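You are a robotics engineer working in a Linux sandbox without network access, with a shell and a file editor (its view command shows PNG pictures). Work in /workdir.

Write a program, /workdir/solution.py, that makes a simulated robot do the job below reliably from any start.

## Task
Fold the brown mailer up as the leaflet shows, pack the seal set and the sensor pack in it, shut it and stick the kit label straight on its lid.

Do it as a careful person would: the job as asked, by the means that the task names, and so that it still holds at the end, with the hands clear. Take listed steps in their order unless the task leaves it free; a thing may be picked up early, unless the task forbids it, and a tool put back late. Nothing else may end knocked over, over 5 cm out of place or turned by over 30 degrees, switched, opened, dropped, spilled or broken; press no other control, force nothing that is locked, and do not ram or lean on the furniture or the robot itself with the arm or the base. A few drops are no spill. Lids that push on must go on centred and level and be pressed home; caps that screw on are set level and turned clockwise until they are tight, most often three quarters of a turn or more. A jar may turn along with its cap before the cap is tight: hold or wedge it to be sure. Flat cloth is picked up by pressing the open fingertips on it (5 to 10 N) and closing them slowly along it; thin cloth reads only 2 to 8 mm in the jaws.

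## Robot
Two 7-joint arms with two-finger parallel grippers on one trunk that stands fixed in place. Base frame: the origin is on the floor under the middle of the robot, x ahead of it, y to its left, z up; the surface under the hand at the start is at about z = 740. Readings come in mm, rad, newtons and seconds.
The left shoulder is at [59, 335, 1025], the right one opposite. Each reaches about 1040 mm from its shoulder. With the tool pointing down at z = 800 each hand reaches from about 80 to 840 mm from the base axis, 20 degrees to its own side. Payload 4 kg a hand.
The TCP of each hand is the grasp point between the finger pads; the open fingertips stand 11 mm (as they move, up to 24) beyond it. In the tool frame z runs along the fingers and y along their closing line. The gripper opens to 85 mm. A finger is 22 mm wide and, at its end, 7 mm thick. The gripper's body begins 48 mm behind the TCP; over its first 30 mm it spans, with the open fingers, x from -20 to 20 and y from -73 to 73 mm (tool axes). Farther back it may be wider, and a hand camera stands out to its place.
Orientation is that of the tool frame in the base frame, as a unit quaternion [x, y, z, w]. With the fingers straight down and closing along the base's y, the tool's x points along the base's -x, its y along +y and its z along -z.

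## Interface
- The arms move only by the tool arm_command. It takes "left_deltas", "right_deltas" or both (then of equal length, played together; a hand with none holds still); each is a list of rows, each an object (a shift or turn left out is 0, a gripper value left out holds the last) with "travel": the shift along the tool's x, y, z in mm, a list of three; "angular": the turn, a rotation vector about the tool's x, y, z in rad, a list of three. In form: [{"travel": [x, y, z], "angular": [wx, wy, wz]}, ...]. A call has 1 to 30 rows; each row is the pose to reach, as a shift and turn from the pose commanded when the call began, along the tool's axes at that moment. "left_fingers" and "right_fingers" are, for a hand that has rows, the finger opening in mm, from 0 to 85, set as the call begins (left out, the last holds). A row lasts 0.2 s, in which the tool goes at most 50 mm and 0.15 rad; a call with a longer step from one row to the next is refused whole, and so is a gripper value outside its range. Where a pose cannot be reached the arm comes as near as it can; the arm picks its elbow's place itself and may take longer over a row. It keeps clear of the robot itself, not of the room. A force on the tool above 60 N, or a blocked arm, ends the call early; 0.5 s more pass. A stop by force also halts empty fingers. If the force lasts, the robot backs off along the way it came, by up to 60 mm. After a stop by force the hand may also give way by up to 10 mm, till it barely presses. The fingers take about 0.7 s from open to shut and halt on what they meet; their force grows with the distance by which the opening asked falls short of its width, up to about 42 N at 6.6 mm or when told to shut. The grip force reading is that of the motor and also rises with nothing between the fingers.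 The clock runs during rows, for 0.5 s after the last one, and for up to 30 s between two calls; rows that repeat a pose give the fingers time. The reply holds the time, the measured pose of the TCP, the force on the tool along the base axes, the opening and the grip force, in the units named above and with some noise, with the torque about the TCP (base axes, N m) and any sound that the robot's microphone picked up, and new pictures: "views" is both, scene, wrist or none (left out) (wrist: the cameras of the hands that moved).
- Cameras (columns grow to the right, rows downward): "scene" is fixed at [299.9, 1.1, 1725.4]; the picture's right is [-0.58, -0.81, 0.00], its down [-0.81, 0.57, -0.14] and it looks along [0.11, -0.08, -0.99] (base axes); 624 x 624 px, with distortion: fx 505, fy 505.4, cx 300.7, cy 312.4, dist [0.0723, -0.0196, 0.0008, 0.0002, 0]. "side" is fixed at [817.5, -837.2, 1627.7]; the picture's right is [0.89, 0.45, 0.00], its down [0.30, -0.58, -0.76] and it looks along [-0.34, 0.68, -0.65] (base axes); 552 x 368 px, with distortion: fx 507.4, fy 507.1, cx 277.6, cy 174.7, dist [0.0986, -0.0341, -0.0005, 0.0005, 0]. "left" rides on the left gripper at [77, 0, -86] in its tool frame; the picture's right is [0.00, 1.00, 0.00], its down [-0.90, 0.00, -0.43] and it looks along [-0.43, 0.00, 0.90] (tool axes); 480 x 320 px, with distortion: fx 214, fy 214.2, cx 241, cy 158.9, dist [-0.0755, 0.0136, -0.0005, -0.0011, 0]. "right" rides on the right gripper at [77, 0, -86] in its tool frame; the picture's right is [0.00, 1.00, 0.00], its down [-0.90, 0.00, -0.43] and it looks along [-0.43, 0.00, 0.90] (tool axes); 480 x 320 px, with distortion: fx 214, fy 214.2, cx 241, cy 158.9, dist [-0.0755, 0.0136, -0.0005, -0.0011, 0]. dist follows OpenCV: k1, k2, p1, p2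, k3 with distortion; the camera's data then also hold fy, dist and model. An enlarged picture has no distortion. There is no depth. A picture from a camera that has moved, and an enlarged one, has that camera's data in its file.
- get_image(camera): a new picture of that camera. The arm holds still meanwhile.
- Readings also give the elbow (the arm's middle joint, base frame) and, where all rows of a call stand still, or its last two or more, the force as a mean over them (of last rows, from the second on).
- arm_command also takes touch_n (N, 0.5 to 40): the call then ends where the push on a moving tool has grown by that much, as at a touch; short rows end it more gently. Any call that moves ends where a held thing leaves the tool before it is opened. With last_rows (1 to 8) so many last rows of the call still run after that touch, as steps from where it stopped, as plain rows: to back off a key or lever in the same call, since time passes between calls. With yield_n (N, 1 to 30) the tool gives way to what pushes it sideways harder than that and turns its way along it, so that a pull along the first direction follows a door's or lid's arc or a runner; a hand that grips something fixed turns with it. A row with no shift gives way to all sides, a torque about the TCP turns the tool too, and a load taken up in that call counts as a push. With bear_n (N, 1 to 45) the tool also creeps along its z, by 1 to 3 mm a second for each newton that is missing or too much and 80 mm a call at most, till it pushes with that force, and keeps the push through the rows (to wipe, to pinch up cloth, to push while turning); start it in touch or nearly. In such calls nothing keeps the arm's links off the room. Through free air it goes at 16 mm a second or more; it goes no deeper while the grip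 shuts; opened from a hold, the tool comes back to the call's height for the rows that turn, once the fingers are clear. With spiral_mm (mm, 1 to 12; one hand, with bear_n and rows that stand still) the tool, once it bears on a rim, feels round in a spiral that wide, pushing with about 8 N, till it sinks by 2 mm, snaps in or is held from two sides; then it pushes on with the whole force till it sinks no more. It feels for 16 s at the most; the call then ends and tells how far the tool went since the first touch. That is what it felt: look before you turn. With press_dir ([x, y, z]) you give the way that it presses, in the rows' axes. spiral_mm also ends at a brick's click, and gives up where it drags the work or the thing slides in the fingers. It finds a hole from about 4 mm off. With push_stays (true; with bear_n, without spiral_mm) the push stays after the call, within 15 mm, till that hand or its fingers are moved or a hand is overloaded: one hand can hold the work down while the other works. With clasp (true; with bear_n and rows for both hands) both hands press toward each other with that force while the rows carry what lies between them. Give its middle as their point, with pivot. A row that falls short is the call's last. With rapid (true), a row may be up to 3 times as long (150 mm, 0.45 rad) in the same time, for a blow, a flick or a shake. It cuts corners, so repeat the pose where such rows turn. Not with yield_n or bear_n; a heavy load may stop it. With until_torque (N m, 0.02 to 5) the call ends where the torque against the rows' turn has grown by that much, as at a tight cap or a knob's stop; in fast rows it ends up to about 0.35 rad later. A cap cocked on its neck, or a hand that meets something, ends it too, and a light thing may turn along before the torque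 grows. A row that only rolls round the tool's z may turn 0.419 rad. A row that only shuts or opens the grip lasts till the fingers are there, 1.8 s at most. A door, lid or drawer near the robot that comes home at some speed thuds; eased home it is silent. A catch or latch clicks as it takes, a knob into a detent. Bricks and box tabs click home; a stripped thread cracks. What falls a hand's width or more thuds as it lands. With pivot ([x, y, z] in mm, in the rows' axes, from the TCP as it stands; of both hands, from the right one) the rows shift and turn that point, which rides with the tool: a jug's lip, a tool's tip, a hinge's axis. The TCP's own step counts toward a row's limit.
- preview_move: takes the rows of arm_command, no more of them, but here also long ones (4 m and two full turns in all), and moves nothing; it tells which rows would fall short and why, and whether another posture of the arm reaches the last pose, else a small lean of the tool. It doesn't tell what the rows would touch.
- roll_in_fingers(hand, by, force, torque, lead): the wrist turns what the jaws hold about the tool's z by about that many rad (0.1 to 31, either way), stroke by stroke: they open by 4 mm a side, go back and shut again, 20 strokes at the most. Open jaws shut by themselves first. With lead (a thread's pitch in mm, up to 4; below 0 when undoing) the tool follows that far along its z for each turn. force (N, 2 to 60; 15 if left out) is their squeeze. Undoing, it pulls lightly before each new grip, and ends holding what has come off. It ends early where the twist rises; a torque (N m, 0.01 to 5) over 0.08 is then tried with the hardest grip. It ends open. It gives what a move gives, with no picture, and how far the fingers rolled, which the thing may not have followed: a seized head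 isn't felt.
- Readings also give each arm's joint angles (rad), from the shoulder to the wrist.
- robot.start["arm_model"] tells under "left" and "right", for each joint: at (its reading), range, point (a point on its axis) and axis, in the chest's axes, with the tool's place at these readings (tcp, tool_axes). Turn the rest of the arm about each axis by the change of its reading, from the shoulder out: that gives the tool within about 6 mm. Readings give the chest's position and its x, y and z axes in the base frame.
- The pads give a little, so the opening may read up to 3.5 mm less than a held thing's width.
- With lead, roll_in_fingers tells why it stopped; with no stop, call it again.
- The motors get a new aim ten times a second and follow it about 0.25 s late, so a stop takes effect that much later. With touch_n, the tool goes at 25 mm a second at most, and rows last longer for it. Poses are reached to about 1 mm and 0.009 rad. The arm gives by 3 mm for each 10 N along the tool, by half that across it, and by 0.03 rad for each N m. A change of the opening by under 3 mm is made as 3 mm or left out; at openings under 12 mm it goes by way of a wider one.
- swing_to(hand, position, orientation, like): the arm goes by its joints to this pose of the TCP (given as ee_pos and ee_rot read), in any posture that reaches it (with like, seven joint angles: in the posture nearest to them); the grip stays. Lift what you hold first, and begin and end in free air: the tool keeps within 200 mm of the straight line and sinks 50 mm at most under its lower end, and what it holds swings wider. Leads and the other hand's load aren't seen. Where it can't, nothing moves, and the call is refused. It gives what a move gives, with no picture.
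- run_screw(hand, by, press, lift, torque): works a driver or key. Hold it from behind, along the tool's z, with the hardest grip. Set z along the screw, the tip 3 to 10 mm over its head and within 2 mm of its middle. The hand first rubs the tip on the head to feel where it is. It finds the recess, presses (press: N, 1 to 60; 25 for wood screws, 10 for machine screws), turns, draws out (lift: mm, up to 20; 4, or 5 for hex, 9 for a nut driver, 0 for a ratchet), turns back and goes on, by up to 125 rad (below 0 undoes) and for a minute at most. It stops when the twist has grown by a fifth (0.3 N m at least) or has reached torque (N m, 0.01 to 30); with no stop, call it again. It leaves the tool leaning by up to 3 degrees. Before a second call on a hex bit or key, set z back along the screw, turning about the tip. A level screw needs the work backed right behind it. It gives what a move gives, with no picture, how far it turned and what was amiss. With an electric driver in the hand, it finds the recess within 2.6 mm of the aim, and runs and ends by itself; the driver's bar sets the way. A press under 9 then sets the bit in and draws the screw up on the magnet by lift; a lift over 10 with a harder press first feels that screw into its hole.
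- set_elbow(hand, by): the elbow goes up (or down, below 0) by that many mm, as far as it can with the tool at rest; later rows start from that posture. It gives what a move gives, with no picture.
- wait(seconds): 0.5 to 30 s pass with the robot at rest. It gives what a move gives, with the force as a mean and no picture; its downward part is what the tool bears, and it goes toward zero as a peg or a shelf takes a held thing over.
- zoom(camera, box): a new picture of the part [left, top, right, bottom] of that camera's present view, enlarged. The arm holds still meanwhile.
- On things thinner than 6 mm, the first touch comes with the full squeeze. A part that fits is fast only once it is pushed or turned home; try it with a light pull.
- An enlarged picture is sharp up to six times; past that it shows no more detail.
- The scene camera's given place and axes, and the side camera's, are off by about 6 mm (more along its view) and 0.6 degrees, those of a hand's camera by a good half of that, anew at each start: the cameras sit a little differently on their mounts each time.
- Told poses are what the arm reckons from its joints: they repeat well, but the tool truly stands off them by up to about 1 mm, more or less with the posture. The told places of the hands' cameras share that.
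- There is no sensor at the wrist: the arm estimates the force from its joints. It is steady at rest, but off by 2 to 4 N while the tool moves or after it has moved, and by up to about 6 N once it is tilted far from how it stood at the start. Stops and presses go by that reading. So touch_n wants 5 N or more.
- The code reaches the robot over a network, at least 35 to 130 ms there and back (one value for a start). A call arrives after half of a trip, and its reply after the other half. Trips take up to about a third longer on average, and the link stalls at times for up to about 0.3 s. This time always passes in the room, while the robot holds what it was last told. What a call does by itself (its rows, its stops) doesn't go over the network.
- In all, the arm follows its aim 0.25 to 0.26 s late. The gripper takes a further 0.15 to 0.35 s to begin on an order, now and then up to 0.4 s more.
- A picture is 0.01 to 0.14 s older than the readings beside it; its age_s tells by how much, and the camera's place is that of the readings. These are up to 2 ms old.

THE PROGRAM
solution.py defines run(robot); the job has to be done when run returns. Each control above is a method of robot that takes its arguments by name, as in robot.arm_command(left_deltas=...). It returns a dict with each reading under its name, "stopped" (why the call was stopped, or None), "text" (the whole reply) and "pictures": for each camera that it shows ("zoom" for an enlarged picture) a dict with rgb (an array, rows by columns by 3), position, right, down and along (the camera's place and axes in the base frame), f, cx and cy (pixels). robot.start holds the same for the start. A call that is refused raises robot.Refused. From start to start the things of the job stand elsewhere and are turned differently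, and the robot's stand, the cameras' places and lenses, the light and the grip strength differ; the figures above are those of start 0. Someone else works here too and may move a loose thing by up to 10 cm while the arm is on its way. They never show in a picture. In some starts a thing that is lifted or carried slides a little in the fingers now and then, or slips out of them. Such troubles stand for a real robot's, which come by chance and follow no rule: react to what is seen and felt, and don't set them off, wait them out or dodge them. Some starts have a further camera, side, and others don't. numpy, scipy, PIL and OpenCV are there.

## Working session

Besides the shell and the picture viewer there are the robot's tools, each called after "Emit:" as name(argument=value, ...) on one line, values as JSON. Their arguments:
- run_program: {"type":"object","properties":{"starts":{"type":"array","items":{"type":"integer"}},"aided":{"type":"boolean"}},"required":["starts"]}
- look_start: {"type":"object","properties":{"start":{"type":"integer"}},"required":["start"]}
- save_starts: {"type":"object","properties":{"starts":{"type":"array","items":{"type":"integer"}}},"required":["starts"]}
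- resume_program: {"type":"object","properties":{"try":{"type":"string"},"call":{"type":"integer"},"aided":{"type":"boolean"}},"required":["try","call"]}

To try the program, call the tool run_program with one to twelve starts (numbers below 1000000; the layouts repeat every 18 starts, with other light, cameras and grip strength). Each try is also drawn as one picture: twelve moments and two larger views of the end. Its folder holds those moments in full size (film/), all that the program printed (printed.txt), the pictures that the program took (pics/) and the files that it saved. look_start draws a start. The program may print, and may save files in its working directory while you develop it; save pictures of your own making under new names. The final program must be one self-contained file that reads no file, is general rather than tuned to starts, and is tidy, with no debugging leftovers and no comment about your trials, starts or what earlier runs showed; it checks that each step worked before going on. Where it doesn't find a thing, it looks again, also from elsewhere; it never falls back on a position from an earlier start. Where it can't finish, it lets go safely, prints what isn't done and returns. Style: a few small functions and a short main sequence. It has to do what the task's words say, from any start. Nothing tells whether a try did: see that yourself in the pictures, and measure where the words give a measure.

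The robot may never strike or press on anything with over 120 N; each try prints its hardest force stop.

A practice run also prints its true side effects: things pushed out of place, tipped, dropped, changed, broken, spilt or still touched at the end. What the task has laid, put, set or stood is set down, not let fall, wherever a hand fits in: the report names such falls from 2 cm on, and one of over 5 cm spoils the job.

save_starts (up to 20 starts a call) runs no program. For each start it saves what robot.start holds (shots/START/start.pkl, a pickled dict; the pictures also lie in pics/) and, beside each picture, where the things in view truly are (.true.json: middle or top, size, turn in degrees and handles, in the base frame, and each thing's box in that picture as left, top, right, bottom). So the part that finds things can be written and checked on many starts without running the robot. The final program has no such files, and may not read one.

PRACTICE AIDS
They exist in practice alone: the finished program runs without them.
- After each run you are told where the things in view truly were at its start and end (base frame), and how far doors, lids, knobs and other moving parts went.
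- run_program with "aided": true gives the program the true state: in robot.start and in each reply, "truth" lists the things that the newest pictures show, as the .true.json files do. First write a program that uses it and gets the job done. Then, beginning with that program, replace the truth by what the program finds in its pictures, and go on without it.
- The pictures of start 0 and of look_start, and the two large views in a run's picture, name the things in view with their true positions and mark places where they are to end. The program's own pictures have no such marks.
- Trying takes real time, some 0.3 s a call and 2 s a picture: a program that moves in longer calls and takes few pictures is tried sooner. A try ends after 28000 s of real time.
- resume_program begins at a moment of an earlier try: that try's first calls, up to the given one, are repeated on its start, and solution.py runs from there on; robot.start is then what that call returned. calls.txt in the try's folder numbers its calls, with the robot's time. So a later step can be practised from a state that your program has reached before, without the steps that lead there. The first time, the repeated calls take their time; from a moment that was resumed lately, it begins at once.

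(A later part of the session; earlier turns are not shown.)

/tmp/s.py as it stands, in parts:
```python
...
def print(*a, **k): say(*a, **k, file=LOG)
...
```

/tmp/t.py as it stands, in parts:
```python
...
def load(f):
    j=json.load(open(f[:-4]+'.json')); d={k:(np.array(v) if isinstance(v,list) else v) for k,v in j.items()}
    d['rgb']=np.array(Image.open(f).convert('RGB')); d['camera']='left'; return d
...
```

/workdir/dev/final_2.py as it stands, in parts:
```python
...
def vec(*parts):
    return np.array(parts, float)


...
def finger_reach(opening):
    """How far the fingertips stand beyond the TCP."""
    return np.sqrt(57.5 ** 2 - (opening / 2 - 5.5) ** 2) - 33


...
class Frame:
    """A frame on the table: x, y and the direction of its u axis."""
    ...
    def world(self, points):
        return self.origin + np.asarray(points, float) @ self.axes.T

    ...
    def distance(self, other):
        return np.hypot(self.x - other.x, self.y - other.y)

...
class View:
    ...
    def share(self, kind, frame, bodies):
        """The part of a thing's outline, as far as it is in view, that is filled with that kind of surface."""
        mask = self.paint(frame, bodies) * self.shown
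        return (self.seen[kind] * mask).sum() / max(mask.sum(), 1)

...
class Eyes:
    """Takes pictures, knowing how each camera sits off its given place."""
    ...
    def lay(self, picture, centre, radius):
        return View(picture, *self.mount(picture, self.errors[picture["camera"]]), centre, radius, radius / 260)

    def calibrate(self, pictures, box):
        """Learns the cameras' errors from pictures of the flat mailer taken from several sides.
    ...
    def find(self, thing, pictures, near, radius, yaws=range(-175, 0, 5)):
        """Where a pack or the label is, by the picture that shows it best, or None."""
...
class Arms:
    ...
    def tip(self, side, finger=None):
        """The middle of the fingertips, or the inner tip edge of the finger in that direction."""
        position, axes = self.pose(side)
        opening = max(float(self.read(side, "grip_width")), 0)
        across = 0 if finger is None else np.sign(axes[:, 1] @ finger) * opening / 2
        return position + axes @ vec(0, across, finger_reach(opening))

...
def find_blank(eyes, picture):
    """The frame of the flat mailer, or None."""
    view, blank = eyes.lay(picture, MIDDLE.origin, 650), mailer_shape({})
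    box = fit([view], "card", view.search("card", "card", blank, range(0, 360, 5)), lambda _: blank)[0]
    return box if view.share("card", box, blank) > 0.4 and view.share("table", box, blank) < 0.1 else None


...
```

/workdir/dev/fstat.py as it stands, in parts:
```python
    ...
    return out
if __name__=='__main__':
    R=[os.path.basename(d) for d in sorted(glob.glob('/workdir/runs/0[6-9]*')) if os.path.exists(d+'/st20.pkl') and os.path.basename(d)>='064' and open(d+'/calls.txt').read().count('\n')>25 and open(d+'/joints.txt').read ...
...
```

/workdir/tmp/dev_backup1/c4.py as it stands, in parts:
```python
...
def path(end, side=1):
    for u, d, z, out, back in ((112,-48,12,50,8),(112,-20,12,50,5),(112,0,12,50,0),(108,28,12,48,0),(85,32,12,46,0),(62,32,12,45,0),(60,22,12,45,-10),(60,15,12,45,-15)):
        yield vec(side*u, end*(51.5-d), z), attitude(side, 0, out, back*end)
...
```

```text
truly, parts that move: brown mailer right outer wall turns from 90 (shut) to 0 (open) degrees: -0 at the start, -1.2 to 90.4 on the way, 89.6 at the end; brown mailer left inner wall turns from 90 (shut) to 0 (open) degrees: -0 at the start, -0 to 108.3 on the way, 98 at the end; brown mailer right wall top turns from 90 (shut) to 0 (open) degrees: -0 at the start, -0.8 to 85.2 on the way, 81.7 at the end; brown mailer right inner wall turns from 90 (shut) to 0 (open) degrees: -0 at the start, -0 to 118.4 on the way, 97.5 at the end; brown mailer right back ear turns from 90 (shut) to 0 (open) degrees: 0 at the start, -41 to 168.7 on the way, 89.5 at the end; brown mailer left lid wing turns from 90 (shut) to 0 (open) degrees: 0 at the start, 0 to 172 on the way, 103.1 at the end; brown mailer left back ear turns from 90 (shut) to 0 (open) degrees: 0 at the start, -41 to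 170.4 on the way, 89.5 at the end; brown mailer right front ear turns from 90 (shut) to 0 (open) degrees: -0 at the start, -57.7 to 170.8 on the way, 89.4 at the end

start 189: the program ran to its end; ended at 863 s after 467 calls; force stops 0; side effects: none; picture: runs/107_start189/film.png
truly, at the start (base frame, mm): brown mailer middle [436.0, -105.0, 741.0], turned -83.0 degrees; seal set middle [527.0, 307.0, 748.0], turned -28.0 degrees; brown mailer inside top [440.0, -105.0, 743.0], turned -83.0 degrees; sensor pack middle [298.0, 138.0, 748.0], turned 33.0 degrees; kit label middle [617.0, -364.0, 815.0], turned -115.0 degrees; brown mailer right inner wall middle [458.0, -284.0, 741.0], turned to -0.0 degrees (shut 90.0, open 0.0); brown mailer right wall top middle [454.0, -253.0, 741.0], turned to -0.0 degrees (shut 90.0, open 0.0); brown mailer right outer wall middle [450.0, -221.0, 741.0], turned to -0.0 degrees (shut 90.0, open 0.0); brown mailer right back ear middle [527.0, -202.0, 741.0], turned to 0.0 degrees (shut 90.0, open 0.0); label dispenser middle [694.0, -400.0, 797.0], turned -115.0 degrees; brown mailer right front ear middle [371.0, -221.0, 741.0], turned to -0.0 degrees (shut 90.0, open 0.0); brown mailer right lid wing middle [605.0, -183.0, 741.0], turned to 0.0 degrees (shut 90.0, open 0.0); brown mailer back wall middle [516.0, -96.0, 741.0], turned to -0.0 degrees (shut 90.0, open 0.0); brown mailer left inner wall middle [414.0, 73.0, 741.0], turned to -0.0 degrees (shut 90.0, open 0.0); brown mailer left wall top middle [418.0, 42.0, 741.0], turned to -0.0 degrees (shut 90.0, open 0.0); brown mailer front wall middle [357.0, -115.0, 741.0], turned to 0.0 degrees (shut 90.0, open 0.0)
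truly, at the end (base frame, mm): brown mailer middle [418.0, 90.0, 741.0], turned -87.0 degrees; seal set middle [424.0, 58.0, 751.0], turned 5.0 degrees; brown mailer inside top [422.0, 90.0, 743.0], turned -87.0 degrees; sensor pack middle [418.0, 128.0, 751.0], turned 3.0 degrees; kit label middle [418.0, 68.0, 798.0], turned -86.0 degrees; brown mailer left wall top middle [413.0, 175.0, 799.0], turned to 85.0 degrees (shut 90.0, open 0.0); brown mailer right wall top middle [422.0, 5.0, 799.0], turned to 90.4 degrees (shut 90.0, open 0.0); brown mailer left outer wall middle [413.0, 178.0, 770.0], turned to 89.5 degrees (shut 90.0, open 0.0); brown mailer right outer wall middle [422.0, 2.0, 770.0], turned to 89.5 degrees (shut 90.0, open 0.0); brown mailer left inner wall middle [413.0, 171.0, 771.0], turned to 94.3 degrees (shut 90.0, open 0.0); brown mailer left front ear middle [384.0, 173.0, 769.0], turned to 89.4 degrees (shut 90.0, open 0.0); brown mailer left back ear middle [442.0, 177.0, 768.0], turned to 89.5 degrees (shut 90.0, open 0.0); brown mailer left lid wing middle [415.0, 162.0, 776.0], turned to 103.1 degrees (shut 90.0, open 0.0); brown mailer right inner wall middle [422.0, 9.0, 771.0], turned to 88.9 degrees (shut 90.0, open 0.0); brown mailer right front ear middle [393.0, 3.0, 769.0], turned to 89.4 degrees (shut 90.0, open 0.0); brown mailer right back ear middle [451.0, 7.0, 768.0], turned to 89.4 degrees (shut 90.0, open 0.0)
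truly, parts that move: brown mailer right inner wall turns from 90 (shut) to 0 (open) degrees: -0 at the start, -0 to 131.7 on the way, 88.9 at the end; brown mailer right wall top turns from 90 (shut) to 0 (open) degrees: -0 at the start, -1.9 to 93.6 on the way, 90.4 at the end; brown mailer right outer wall turns from 90 (shut) to 0 (open) degrees: -0 at the start, -1.3 to 90.5 on the way, 89.5 at the end; brown mailer right back ear turns from 90 (shut) to 0 (open) degrees: 0 at the start, -47.8 to 171.1 on the way, 89.4 at the end; brown mailer right front ear turns from 90 (shut) to 0 (open) degrees: -0 at the start, -60.8 to 166 on the way, 89.4 at the end; brown mailer right lid wing turns from 90 (shut) to 0 (open) degrees: 0 at the start, 0 to 172 on the way, 102.7 at the end; brown mailer back wall turns from 90 (shut) to 0 (open) degrees: -0 at the start, -1.3 to 156.6 on the way, 91.2 at the end; brown mailer left inner wall turns from 90 (shut) to 0 (open) degrees: -0 at the start, -0 to 136.9 on the way, 94.3 at the end
```

```bash
cd /workdir; md5sum solution.py dev/final_2.py; cat runs/107_start*/printed.txt | wc -c; cat > /tmp/e.py <<'E'
import sys, json, glob, os
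import numpy as np
from PIL import Image, ImageDraw
starts=[153,160]+list(range(180,190))
ends=Image.new('RGB',(480*4,400*3))
rows=[]
for i,s in enumerate(starts):
    d=f'/workdir/runs/107_start{s}'
    zs=sorted(glob.glob(d+'/pics/*zoom.png'))
    p=Image.open(zs[-1]).convert('RGB'); p.thumbnail((480,400)); ImageDraw.Draw(p).text((2,2),f'{s} {os.path.basename(zs[-1])}',fill=(255,255,0)); ends.paste(p,((i%4)*480,(i//4)*400))
    picks=[]
    for f in sorted(glob.glob(d+'/pics/*left.json')):
        j=json.load(open(f))
        if j['position'][2]<900 and j['along'][2]<-0.6 and j['position'][1]>0:
            picks.append(f[:-5]+'.png')
    rows.append((s,picks)); print(s,[os.path.basename(p)[:3] for p in picks])
ends.save('/tmp/ends.png')
W,H=240,160
n=max(len(p) for _,p in rows)
im=Image.new('RGB',(W*n,H*12))
for r,(s,picks) in enumerate(rows):
    for c,f in enumerate(picks):
        p=Image.open(f).convert('RGB').resize((W,H)); ImageDraw.Draw(p).text((2,2),f'{s} {os.path.basename(f)[:3]}',fill=(255,255,0)); im.paste(p,(c*W,r*H))
im.save('/tmp/picks.png')
E
python3 /tmp/e.py
```

```text
df78a94ebf62300ee61e5ea4fbbf44a4  solution.py
df78a94ebf62300ee61e5ea4fbbf44a4  dev/final_2.py
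0
153 ['035', '054', '062', '066', '362', '391']
160 ['032', '051', '340', '369']
180 ['032', '051', '363', '392']
181 ['032', '051', '362', '391']
182 ['032', '047', '051', '349', '378']
183 ['032', '051', '352', '381']
184 ['032', '051', '357', '386']
185 ['032', '051', '361', '390']
186 ['032', '051', '410', '439']
187 ['032', '044', '063', '365', '394']
188 ['032', '051', '338', '367']
189 ['032', '050', '353', '382']
```

View /tmp/ends.png

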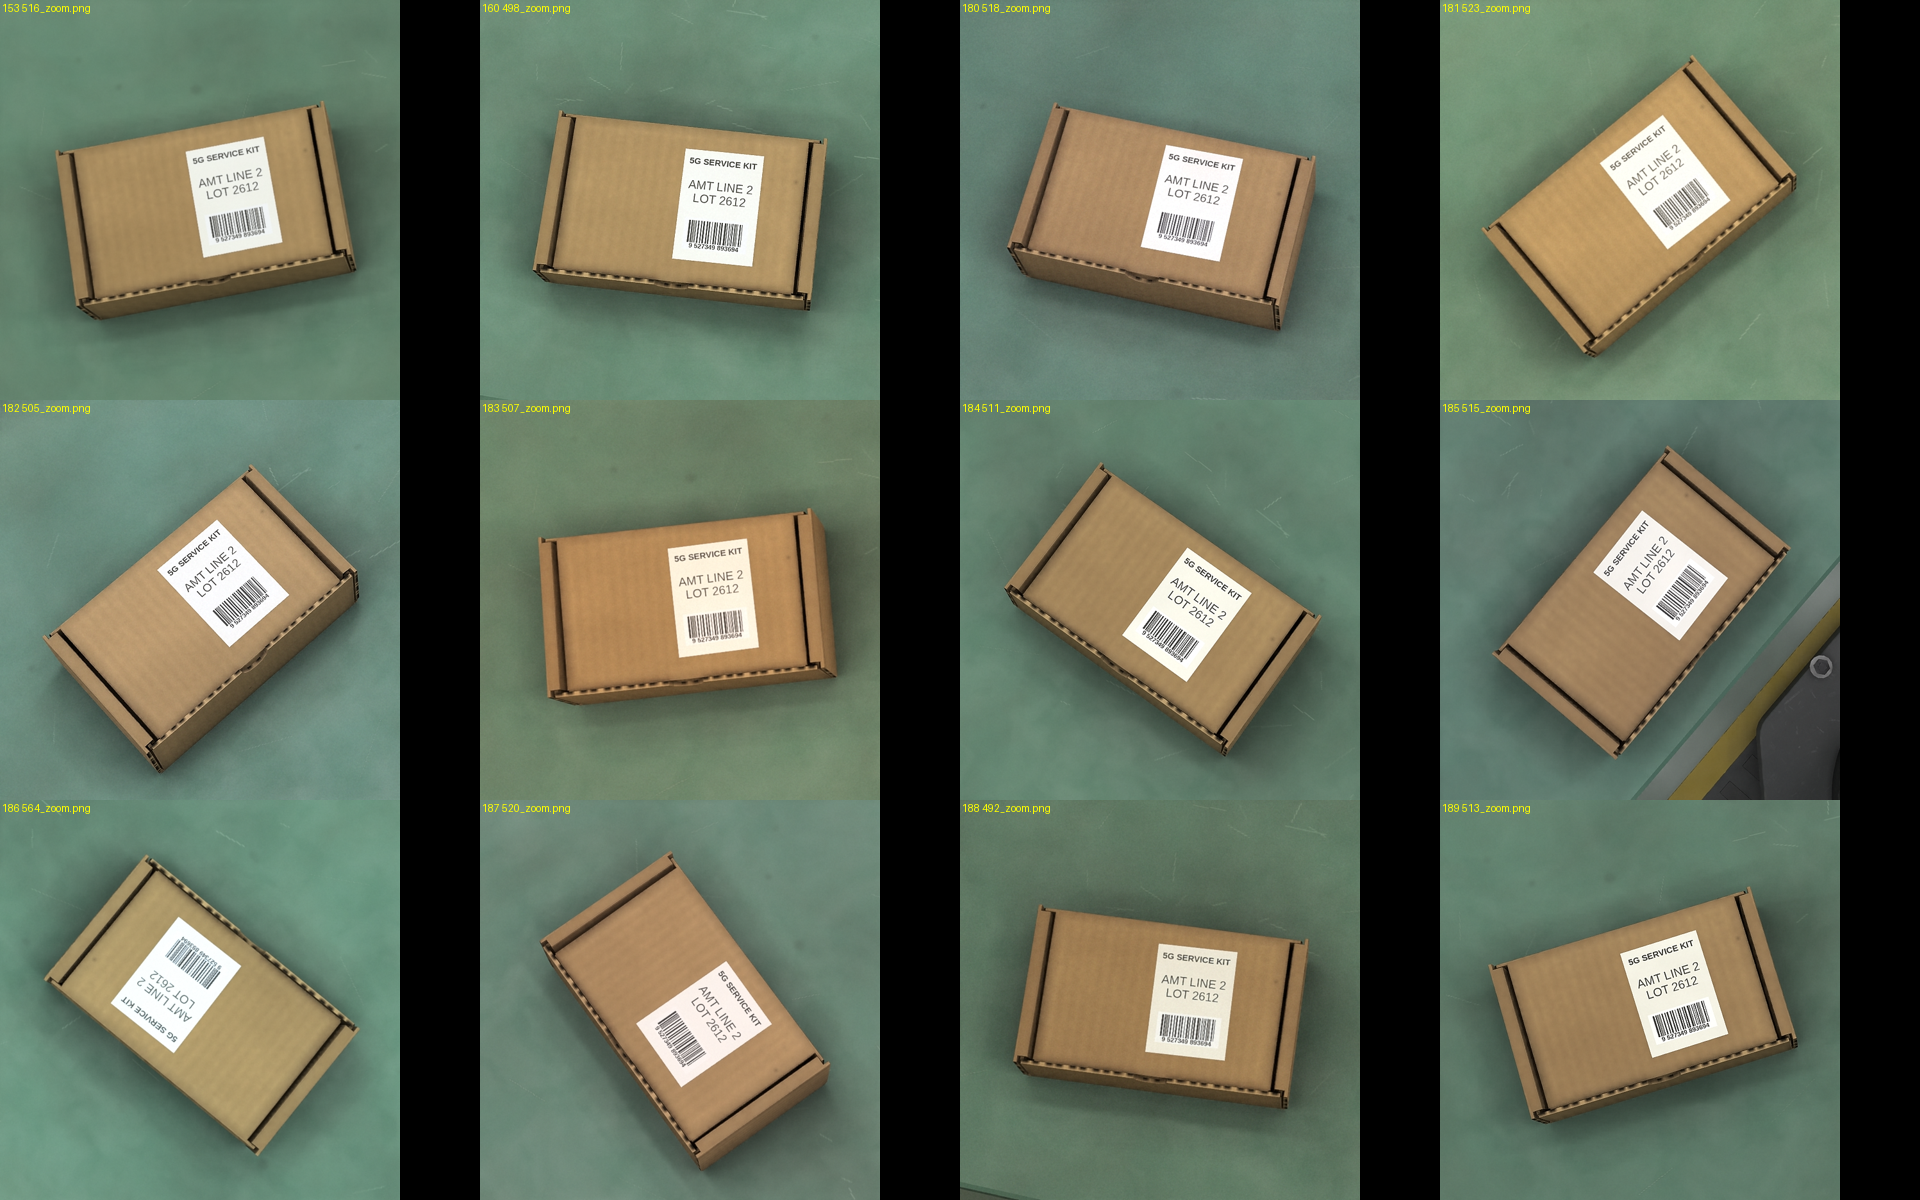

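View /tmp/picks.png

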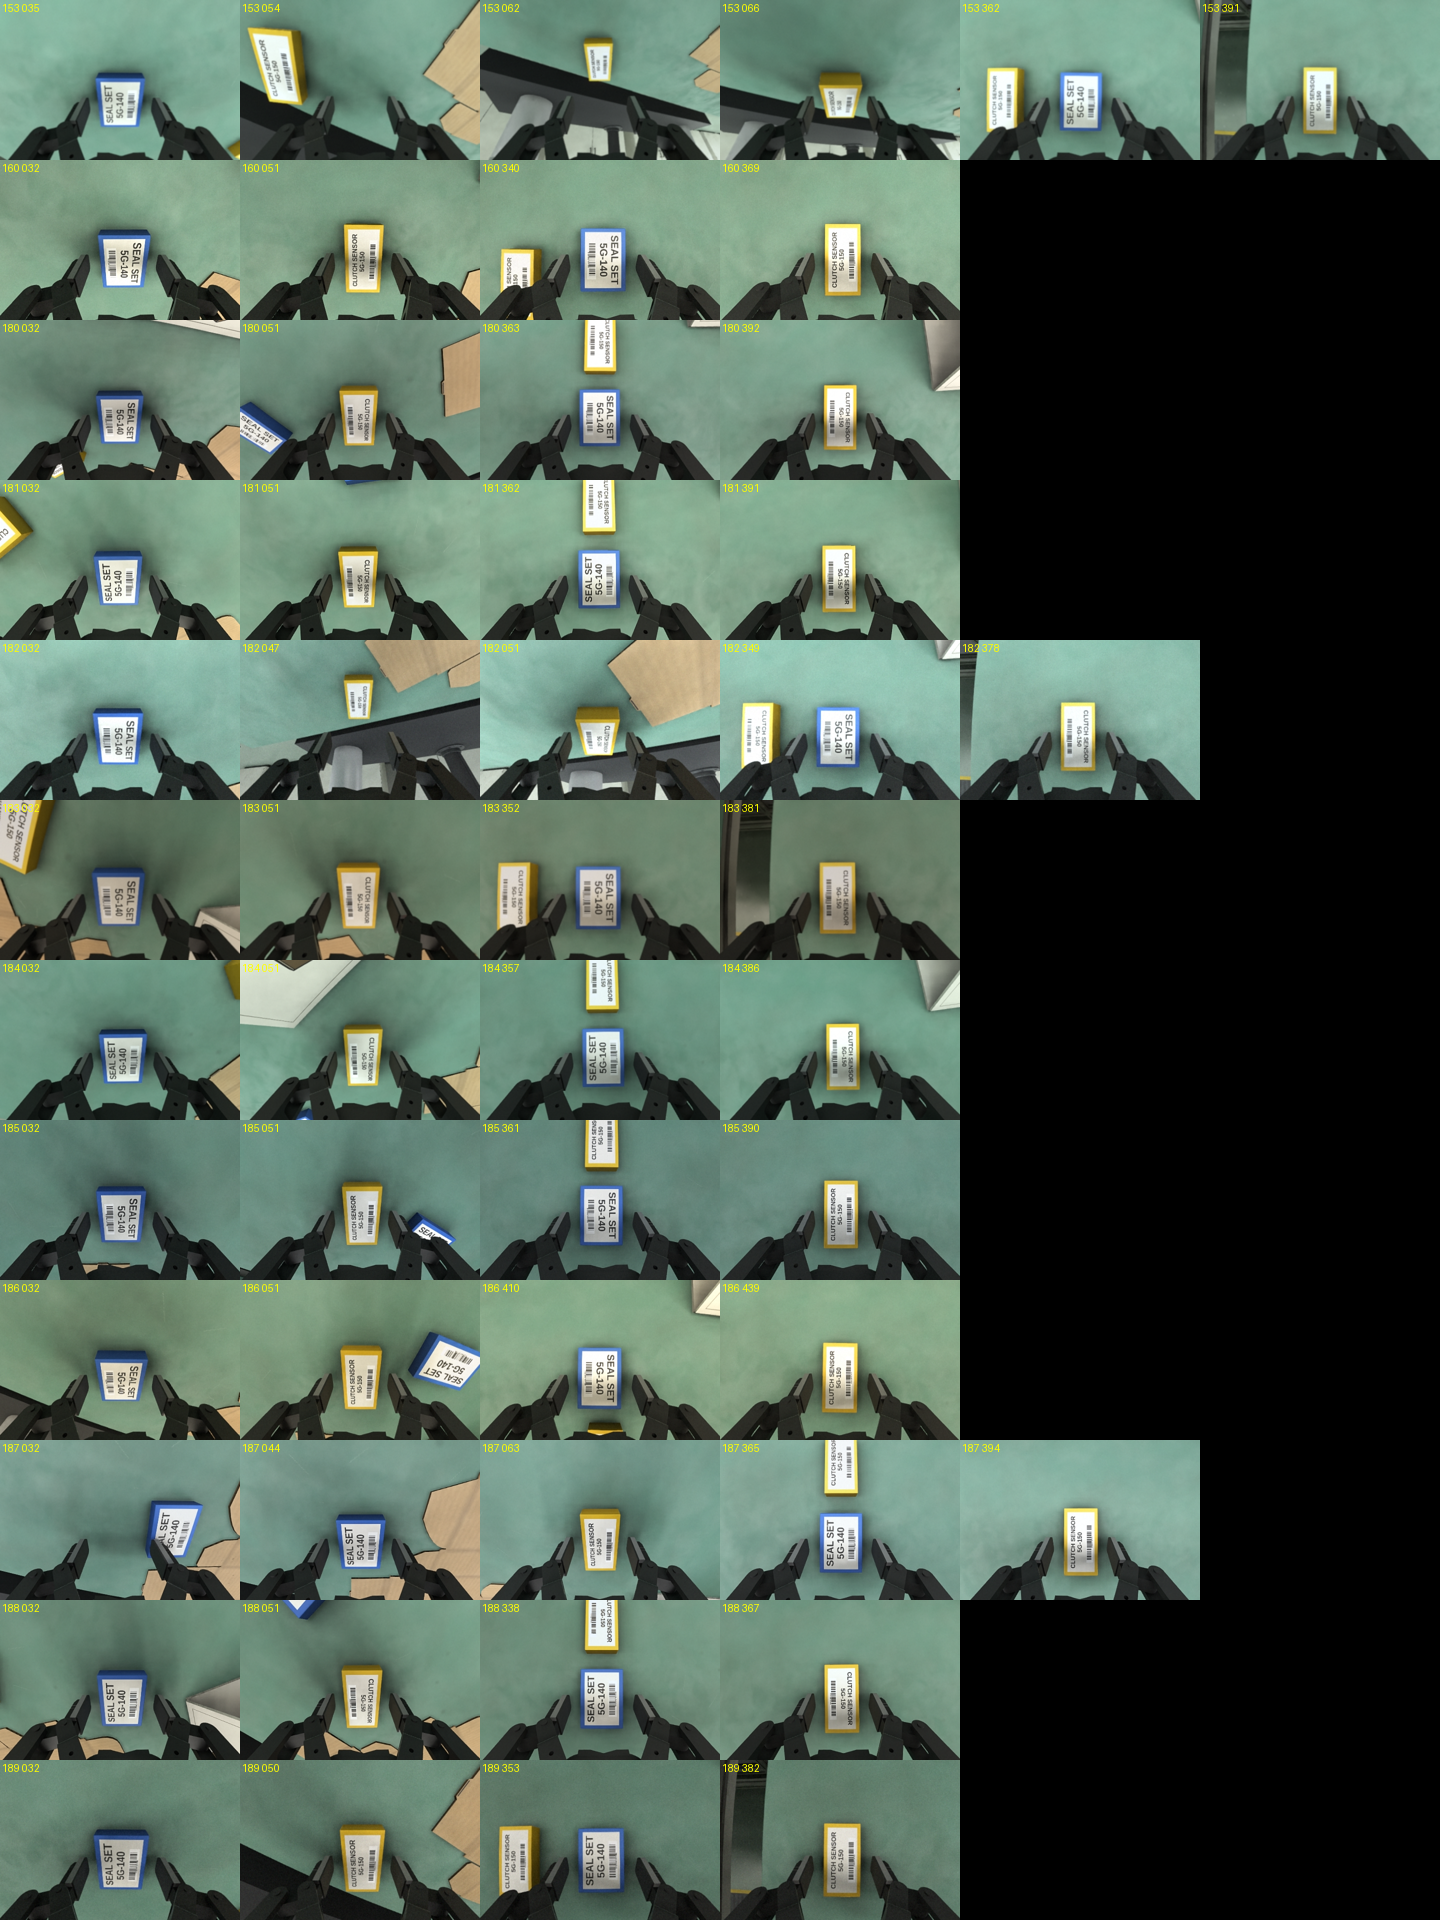

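```bash
cd /workdir; for s in 188 189; do echo "== $s"; sed -n 25,46p runs/107_start$s/calls.txt | tr '\n' ';'; echo; ls runs/107_start$s/pics | grep png | awk -F_ '$1+0>=28 && $1+0<=51' | tr '\n' ' '; echo; done
cat > /tmp/t2.py <<'E'
import sys, json, glob, os; sys.path.insert(0,'/workdir/dev')
import numpy as np
from PIL import Image
import final_2 as S
def load(f):
    j=json.load(open(f[:-4]+'.json')); d={k:(np.array(v) if isinstance(v,list) else v) for k,v in j.items()}
    d['rgb']=np.array(Image.open(f).convert('RGB')); d['camera']='left'; return d
eyes=S.Eyes(None)
for s in [153,160]+list(range(180,190)):
    out=[]
    for f in sorted(glob.glob(f'/workdir/runs/107_start{s}/pics/*left.png')):
        j=json.load(open(f[:-4]+'.json'))
        if not(j['position'][2]<900 and j['along'][2]<-0.6 and j['position'][1]>0): continue
        pic=load(f)
        y=pic['right']; cam=np.array([pic['right'],pic['down'],pic['along']]).T
        tool=cam@np.array([[0,1,0],[-0.902,0,-0.432],[-0.432,0,0.902]])
        tcp=pic['position']-tool@S.vec(77,0,-86); tip=tcp+tool[:,2]*S.finger_reach(45)
        if tip[2]>770: continue
        place=S.Frame(tip[0],tip[1],np.degrees(np.arctan2(y[1],y[0])))
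        v=eyes.lay(pic,place.world(16*S.UP),80)
        pack=S.SEAL_SET if v.seen['blue'][130:390,130:390].sum()>v.seen['yellow'][130:390,130:390].sum() else S.SENSOR_PACK
        out.append(f"{os.path.basename(f)[:3]}:{v.share('table',place,pack.bodies):.3f}")
    print(s,*out)
E
python3 /tmp/t2.py
```

```text
== 188
25 45.7 s get_image;26 47.8 s arm_command;27 49.6 s arm_command;28 49.7 s get_image;29 52.2 s arm_command;30 55.8 s arm_command;31 57.0 s arm_command;32 59.5 s arm_command;33 60.9 s arm_command;34 62.9 s arm_command;35 63.0 s get_image;36 63.1 s get_image;37 64.5 s arm_command;38 64.6 s get_image;39 64.7 s get_image;40 67.8 s arm_command;41 67.9 s get_image;42 70.0 s arm_command;43 71.8 s arm_command;44 71.9 s get_image;45 74.3 s arm_command;46 77.5 s arm_command;
028_left.png 032_left.png 041_scene.png 042_left.png 044_scene.png 045_left.png 047_left.png 051_left.png 
== 189
25 42.0 s get_image;26 43.9 s arm_command;27 45.6 s arm_command;28 45.7 s get_image;29 48.1 s arm_command;30 50.4 s arm_command;31 51.6 s arm_command;32 53.3 s arm_command;33 54.7 s arm_command;34 56.4 s arm_command;35 56.5 s get_image;36 56.6 s get_image;37 57.8 s arm_command;38 57.8 s get_image;39 57.9 s get_image;40 61.1 s arm_command;41 61.2 s get_image;42 63.1 s arm_command;43 64.9 s arm_command;44 64.9 s get_image;45 67.3 s arm_command;46 72.6 s arm_command;
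028_left.png 032_left.png 040_scene.png 041_left.png 043_scene.png 044_left.png 046_left.png 050_left.png 
153 035:0.036 054:1.000 066:0.019 362:0.061 391:0.043
160 032:0.031 051:0.024 340:0.019 369:0.015
180 032:0.207 051:0.193 363:0.149 392:0.134
181 032:0.092 051:0.086 362:0.070 391:0.060
182 032:0.097 051:0.049 349:0.061 378:0.070
183 032:0.041 051:0.019 352:0.028 381:0.052
184 032:0.128 051:0.113 357:0.084 386:0.087
185 032:0.122 051:0.114 361:0.072 390:0.076
186 032:0.021 051:0.001 410:0.015 439:0.015
187 032:0.996 044:0.052 063:0.027 365:0.075 394:0.047
188 032:0.051 051:0.047 338:0.024 367:0.019
189 032:0.000 050:0.001 353:0.000 382:0.000
```

```bash
cd /workdir; sed -n '/^def survey/,/^def look_around/p' solution.py; ls runs/107_start180/pics | grep png | head -22 | tr '\n' ' '; cat runs/107_start180/pics/021_zoom.json | head -c 600
```

```text
def survey(arms, eyes):
    """Looks from three places, calibrates the cameras and returns the mailer and the pictures."""
    for _ in range(3):
        pictures = []
        for u, heading in ((170, 90), (250, 45), (330, 0)):
            arms.move({side: MIDDLE.pose(vec(side * u, -30, 250), attitude(side, heading)) for side in NAME})
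            arms.move(arms.aim)
            pictures += [eyes.take(camera) for camera in eyes.errors]
        first, box = find_blank(eyes, pictures[0]), find_blank(eyes, pictures[-3])
        if box and (first is None or first.distance(box) < 15):
            close = [picture for picture in pictures if picture["camera"] != "scene"]
            if eyes.calibrate(close + [eyes.take("scene", box.world(60 * V), 260)], box):
                return Mailer(eyes, box), pictures
    raise Failed("could not find the mailer")


def look_around(arms, eyes, thing, side):
000_left.png 000_right.png 000_scene.png 000_side.png 008_scene.png 009_left.png 010_right.png 013_scene.png 014_left.png 015_right.png 018_scene.png 019_left.png 020_right.png 021_zoom.png 022_zoom.png 025_scene.png 026_left.png 028_left.png 032_left.png 041_scene.png 042_left.png 044_scene.png {"position": [104.8, -102.2, 1669.2], "right": [0.2594, -0.9658, 0.0], "down": [-0.8949, -0.2404, -0.3759], "along": [0.3631, 0.0975, -0.9266], "f": 1184.6, "cx": 277.9, "cy": 256.0, "age_s": 0.101}
```

```bash
cd /workdir; cat > /tmp/t3.py <<'E'
import sys, json, glob, os; sys.path.insert(0,'/workdir/dev')
import numpy as np
from PIL import Image
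from multiprocessing import Pool
import final_2 as S
def load(f,s):
    cam=os.path.basename(f)[4:-4]
    jf=f[:-4]+'.json'
    if not os.path.exists(jf): jf=os.path.dirname(f)+'/000_scene.json'
    j=json.load(open(jf)); d={k:(np.array(v) if isinstance(v,list) else v) for k,v in j.items()}
    d['rgb']=np.array(Image.open(f).convert('RGB')); d['camera']='scene' if cam=='zoom' else cam; return d
def one(s):
    eyes=S.Eyes(None); files=[f for f in sorted(glob.glob(f'/workdir/runs/107_start{s}/pics/*.png')) if not os.path.basename(f).startswith('000')]
    pics=[load(f,s) for f in files[:10]]
    box=S.find_blank(eyes,pics[6])
    ok=eyes.calibrate([p for p in pics[:9] if p['camera']!='scene']+[pics[9]],box)
    lefts=[f for f in files if f.endswith('left.png')]; out=[]
    for prev,f in zip(lefts,lefts[1:]):
        j=json.load(open(f[:-4]+'.json'))
        if not(j['position'][2]<900 and j['along'][2]<-0.6 and j['position'][1]>0): continue
        pic=load(f,s); y=pic['right']; cam=np.array([pic['right'],pic['down'],pic['along']]).T
        tool=cam@np.array([[0,1,0],[-0.902,0,-0.432],[-0.432,0,0.902]])
        tip=pic['position']-tool@S.vec(77,0,-86)+tool[:,2]*S.finger_reach(45)
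        if tip[2]>770: continue
        aim=S.Frame(tip[0],tip[1]); before=load(prev,s)
        cands=[(pl.distance(aim),pack,pl) for pack in (S.SEAL_SET,S.SENSOR_PACK) if (pl:=eyes.find(pack,[before],aim,150))]
        d,pack,place=min(cands,key=lambda c:c[0])
        out.append(f"{os.path.basename(f)[:3]}:{eyes.lay(pic,place.world(pack.top*S.UP),80).share('table',place,pack.bodies):.3f}")
    return f"{s} {ok} "+' '.join(out)
if __name__=='__main__':
    with Pool(4) as p: print('\n'.join(p.map(one,[153,160]+list(range(180,190)))))
E
OMP_NUM_THREADS=1 python3 /tmp/t3.py
```

```text
153 True 035:0.030 054:1.000 066:0.002 362:0.023 391:0.014
160 True 032:0.036 051:0.018 340:0.014 369:0.007
180 True 032:0.008 051:0.007 363:0.008 392:0.001
181 True 032:0.007 051:0.004 362:0.015 391:0.005
182 True 032:0.029 051:0.003 349:0.022 378:0.015
183 True 032:0.021 051:0.009 352:0.020 381:0.026
184 True 032:0.020 051:0.010 357:0.009 386:0.001
185 True 032:0.001 051:0.000 361:0.002 390:0.000
186 True 032:0.018 051:0.011 410:0.010 439:0.008
187 True 032:0.999 044:0.021 063:0.010 365:0.015 394:0.007
188 True 032:0.014 051:0.014 338:0.013 367:0.007
189 True 032:0.001 050:0.001 353:0.004 382:0.003
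```

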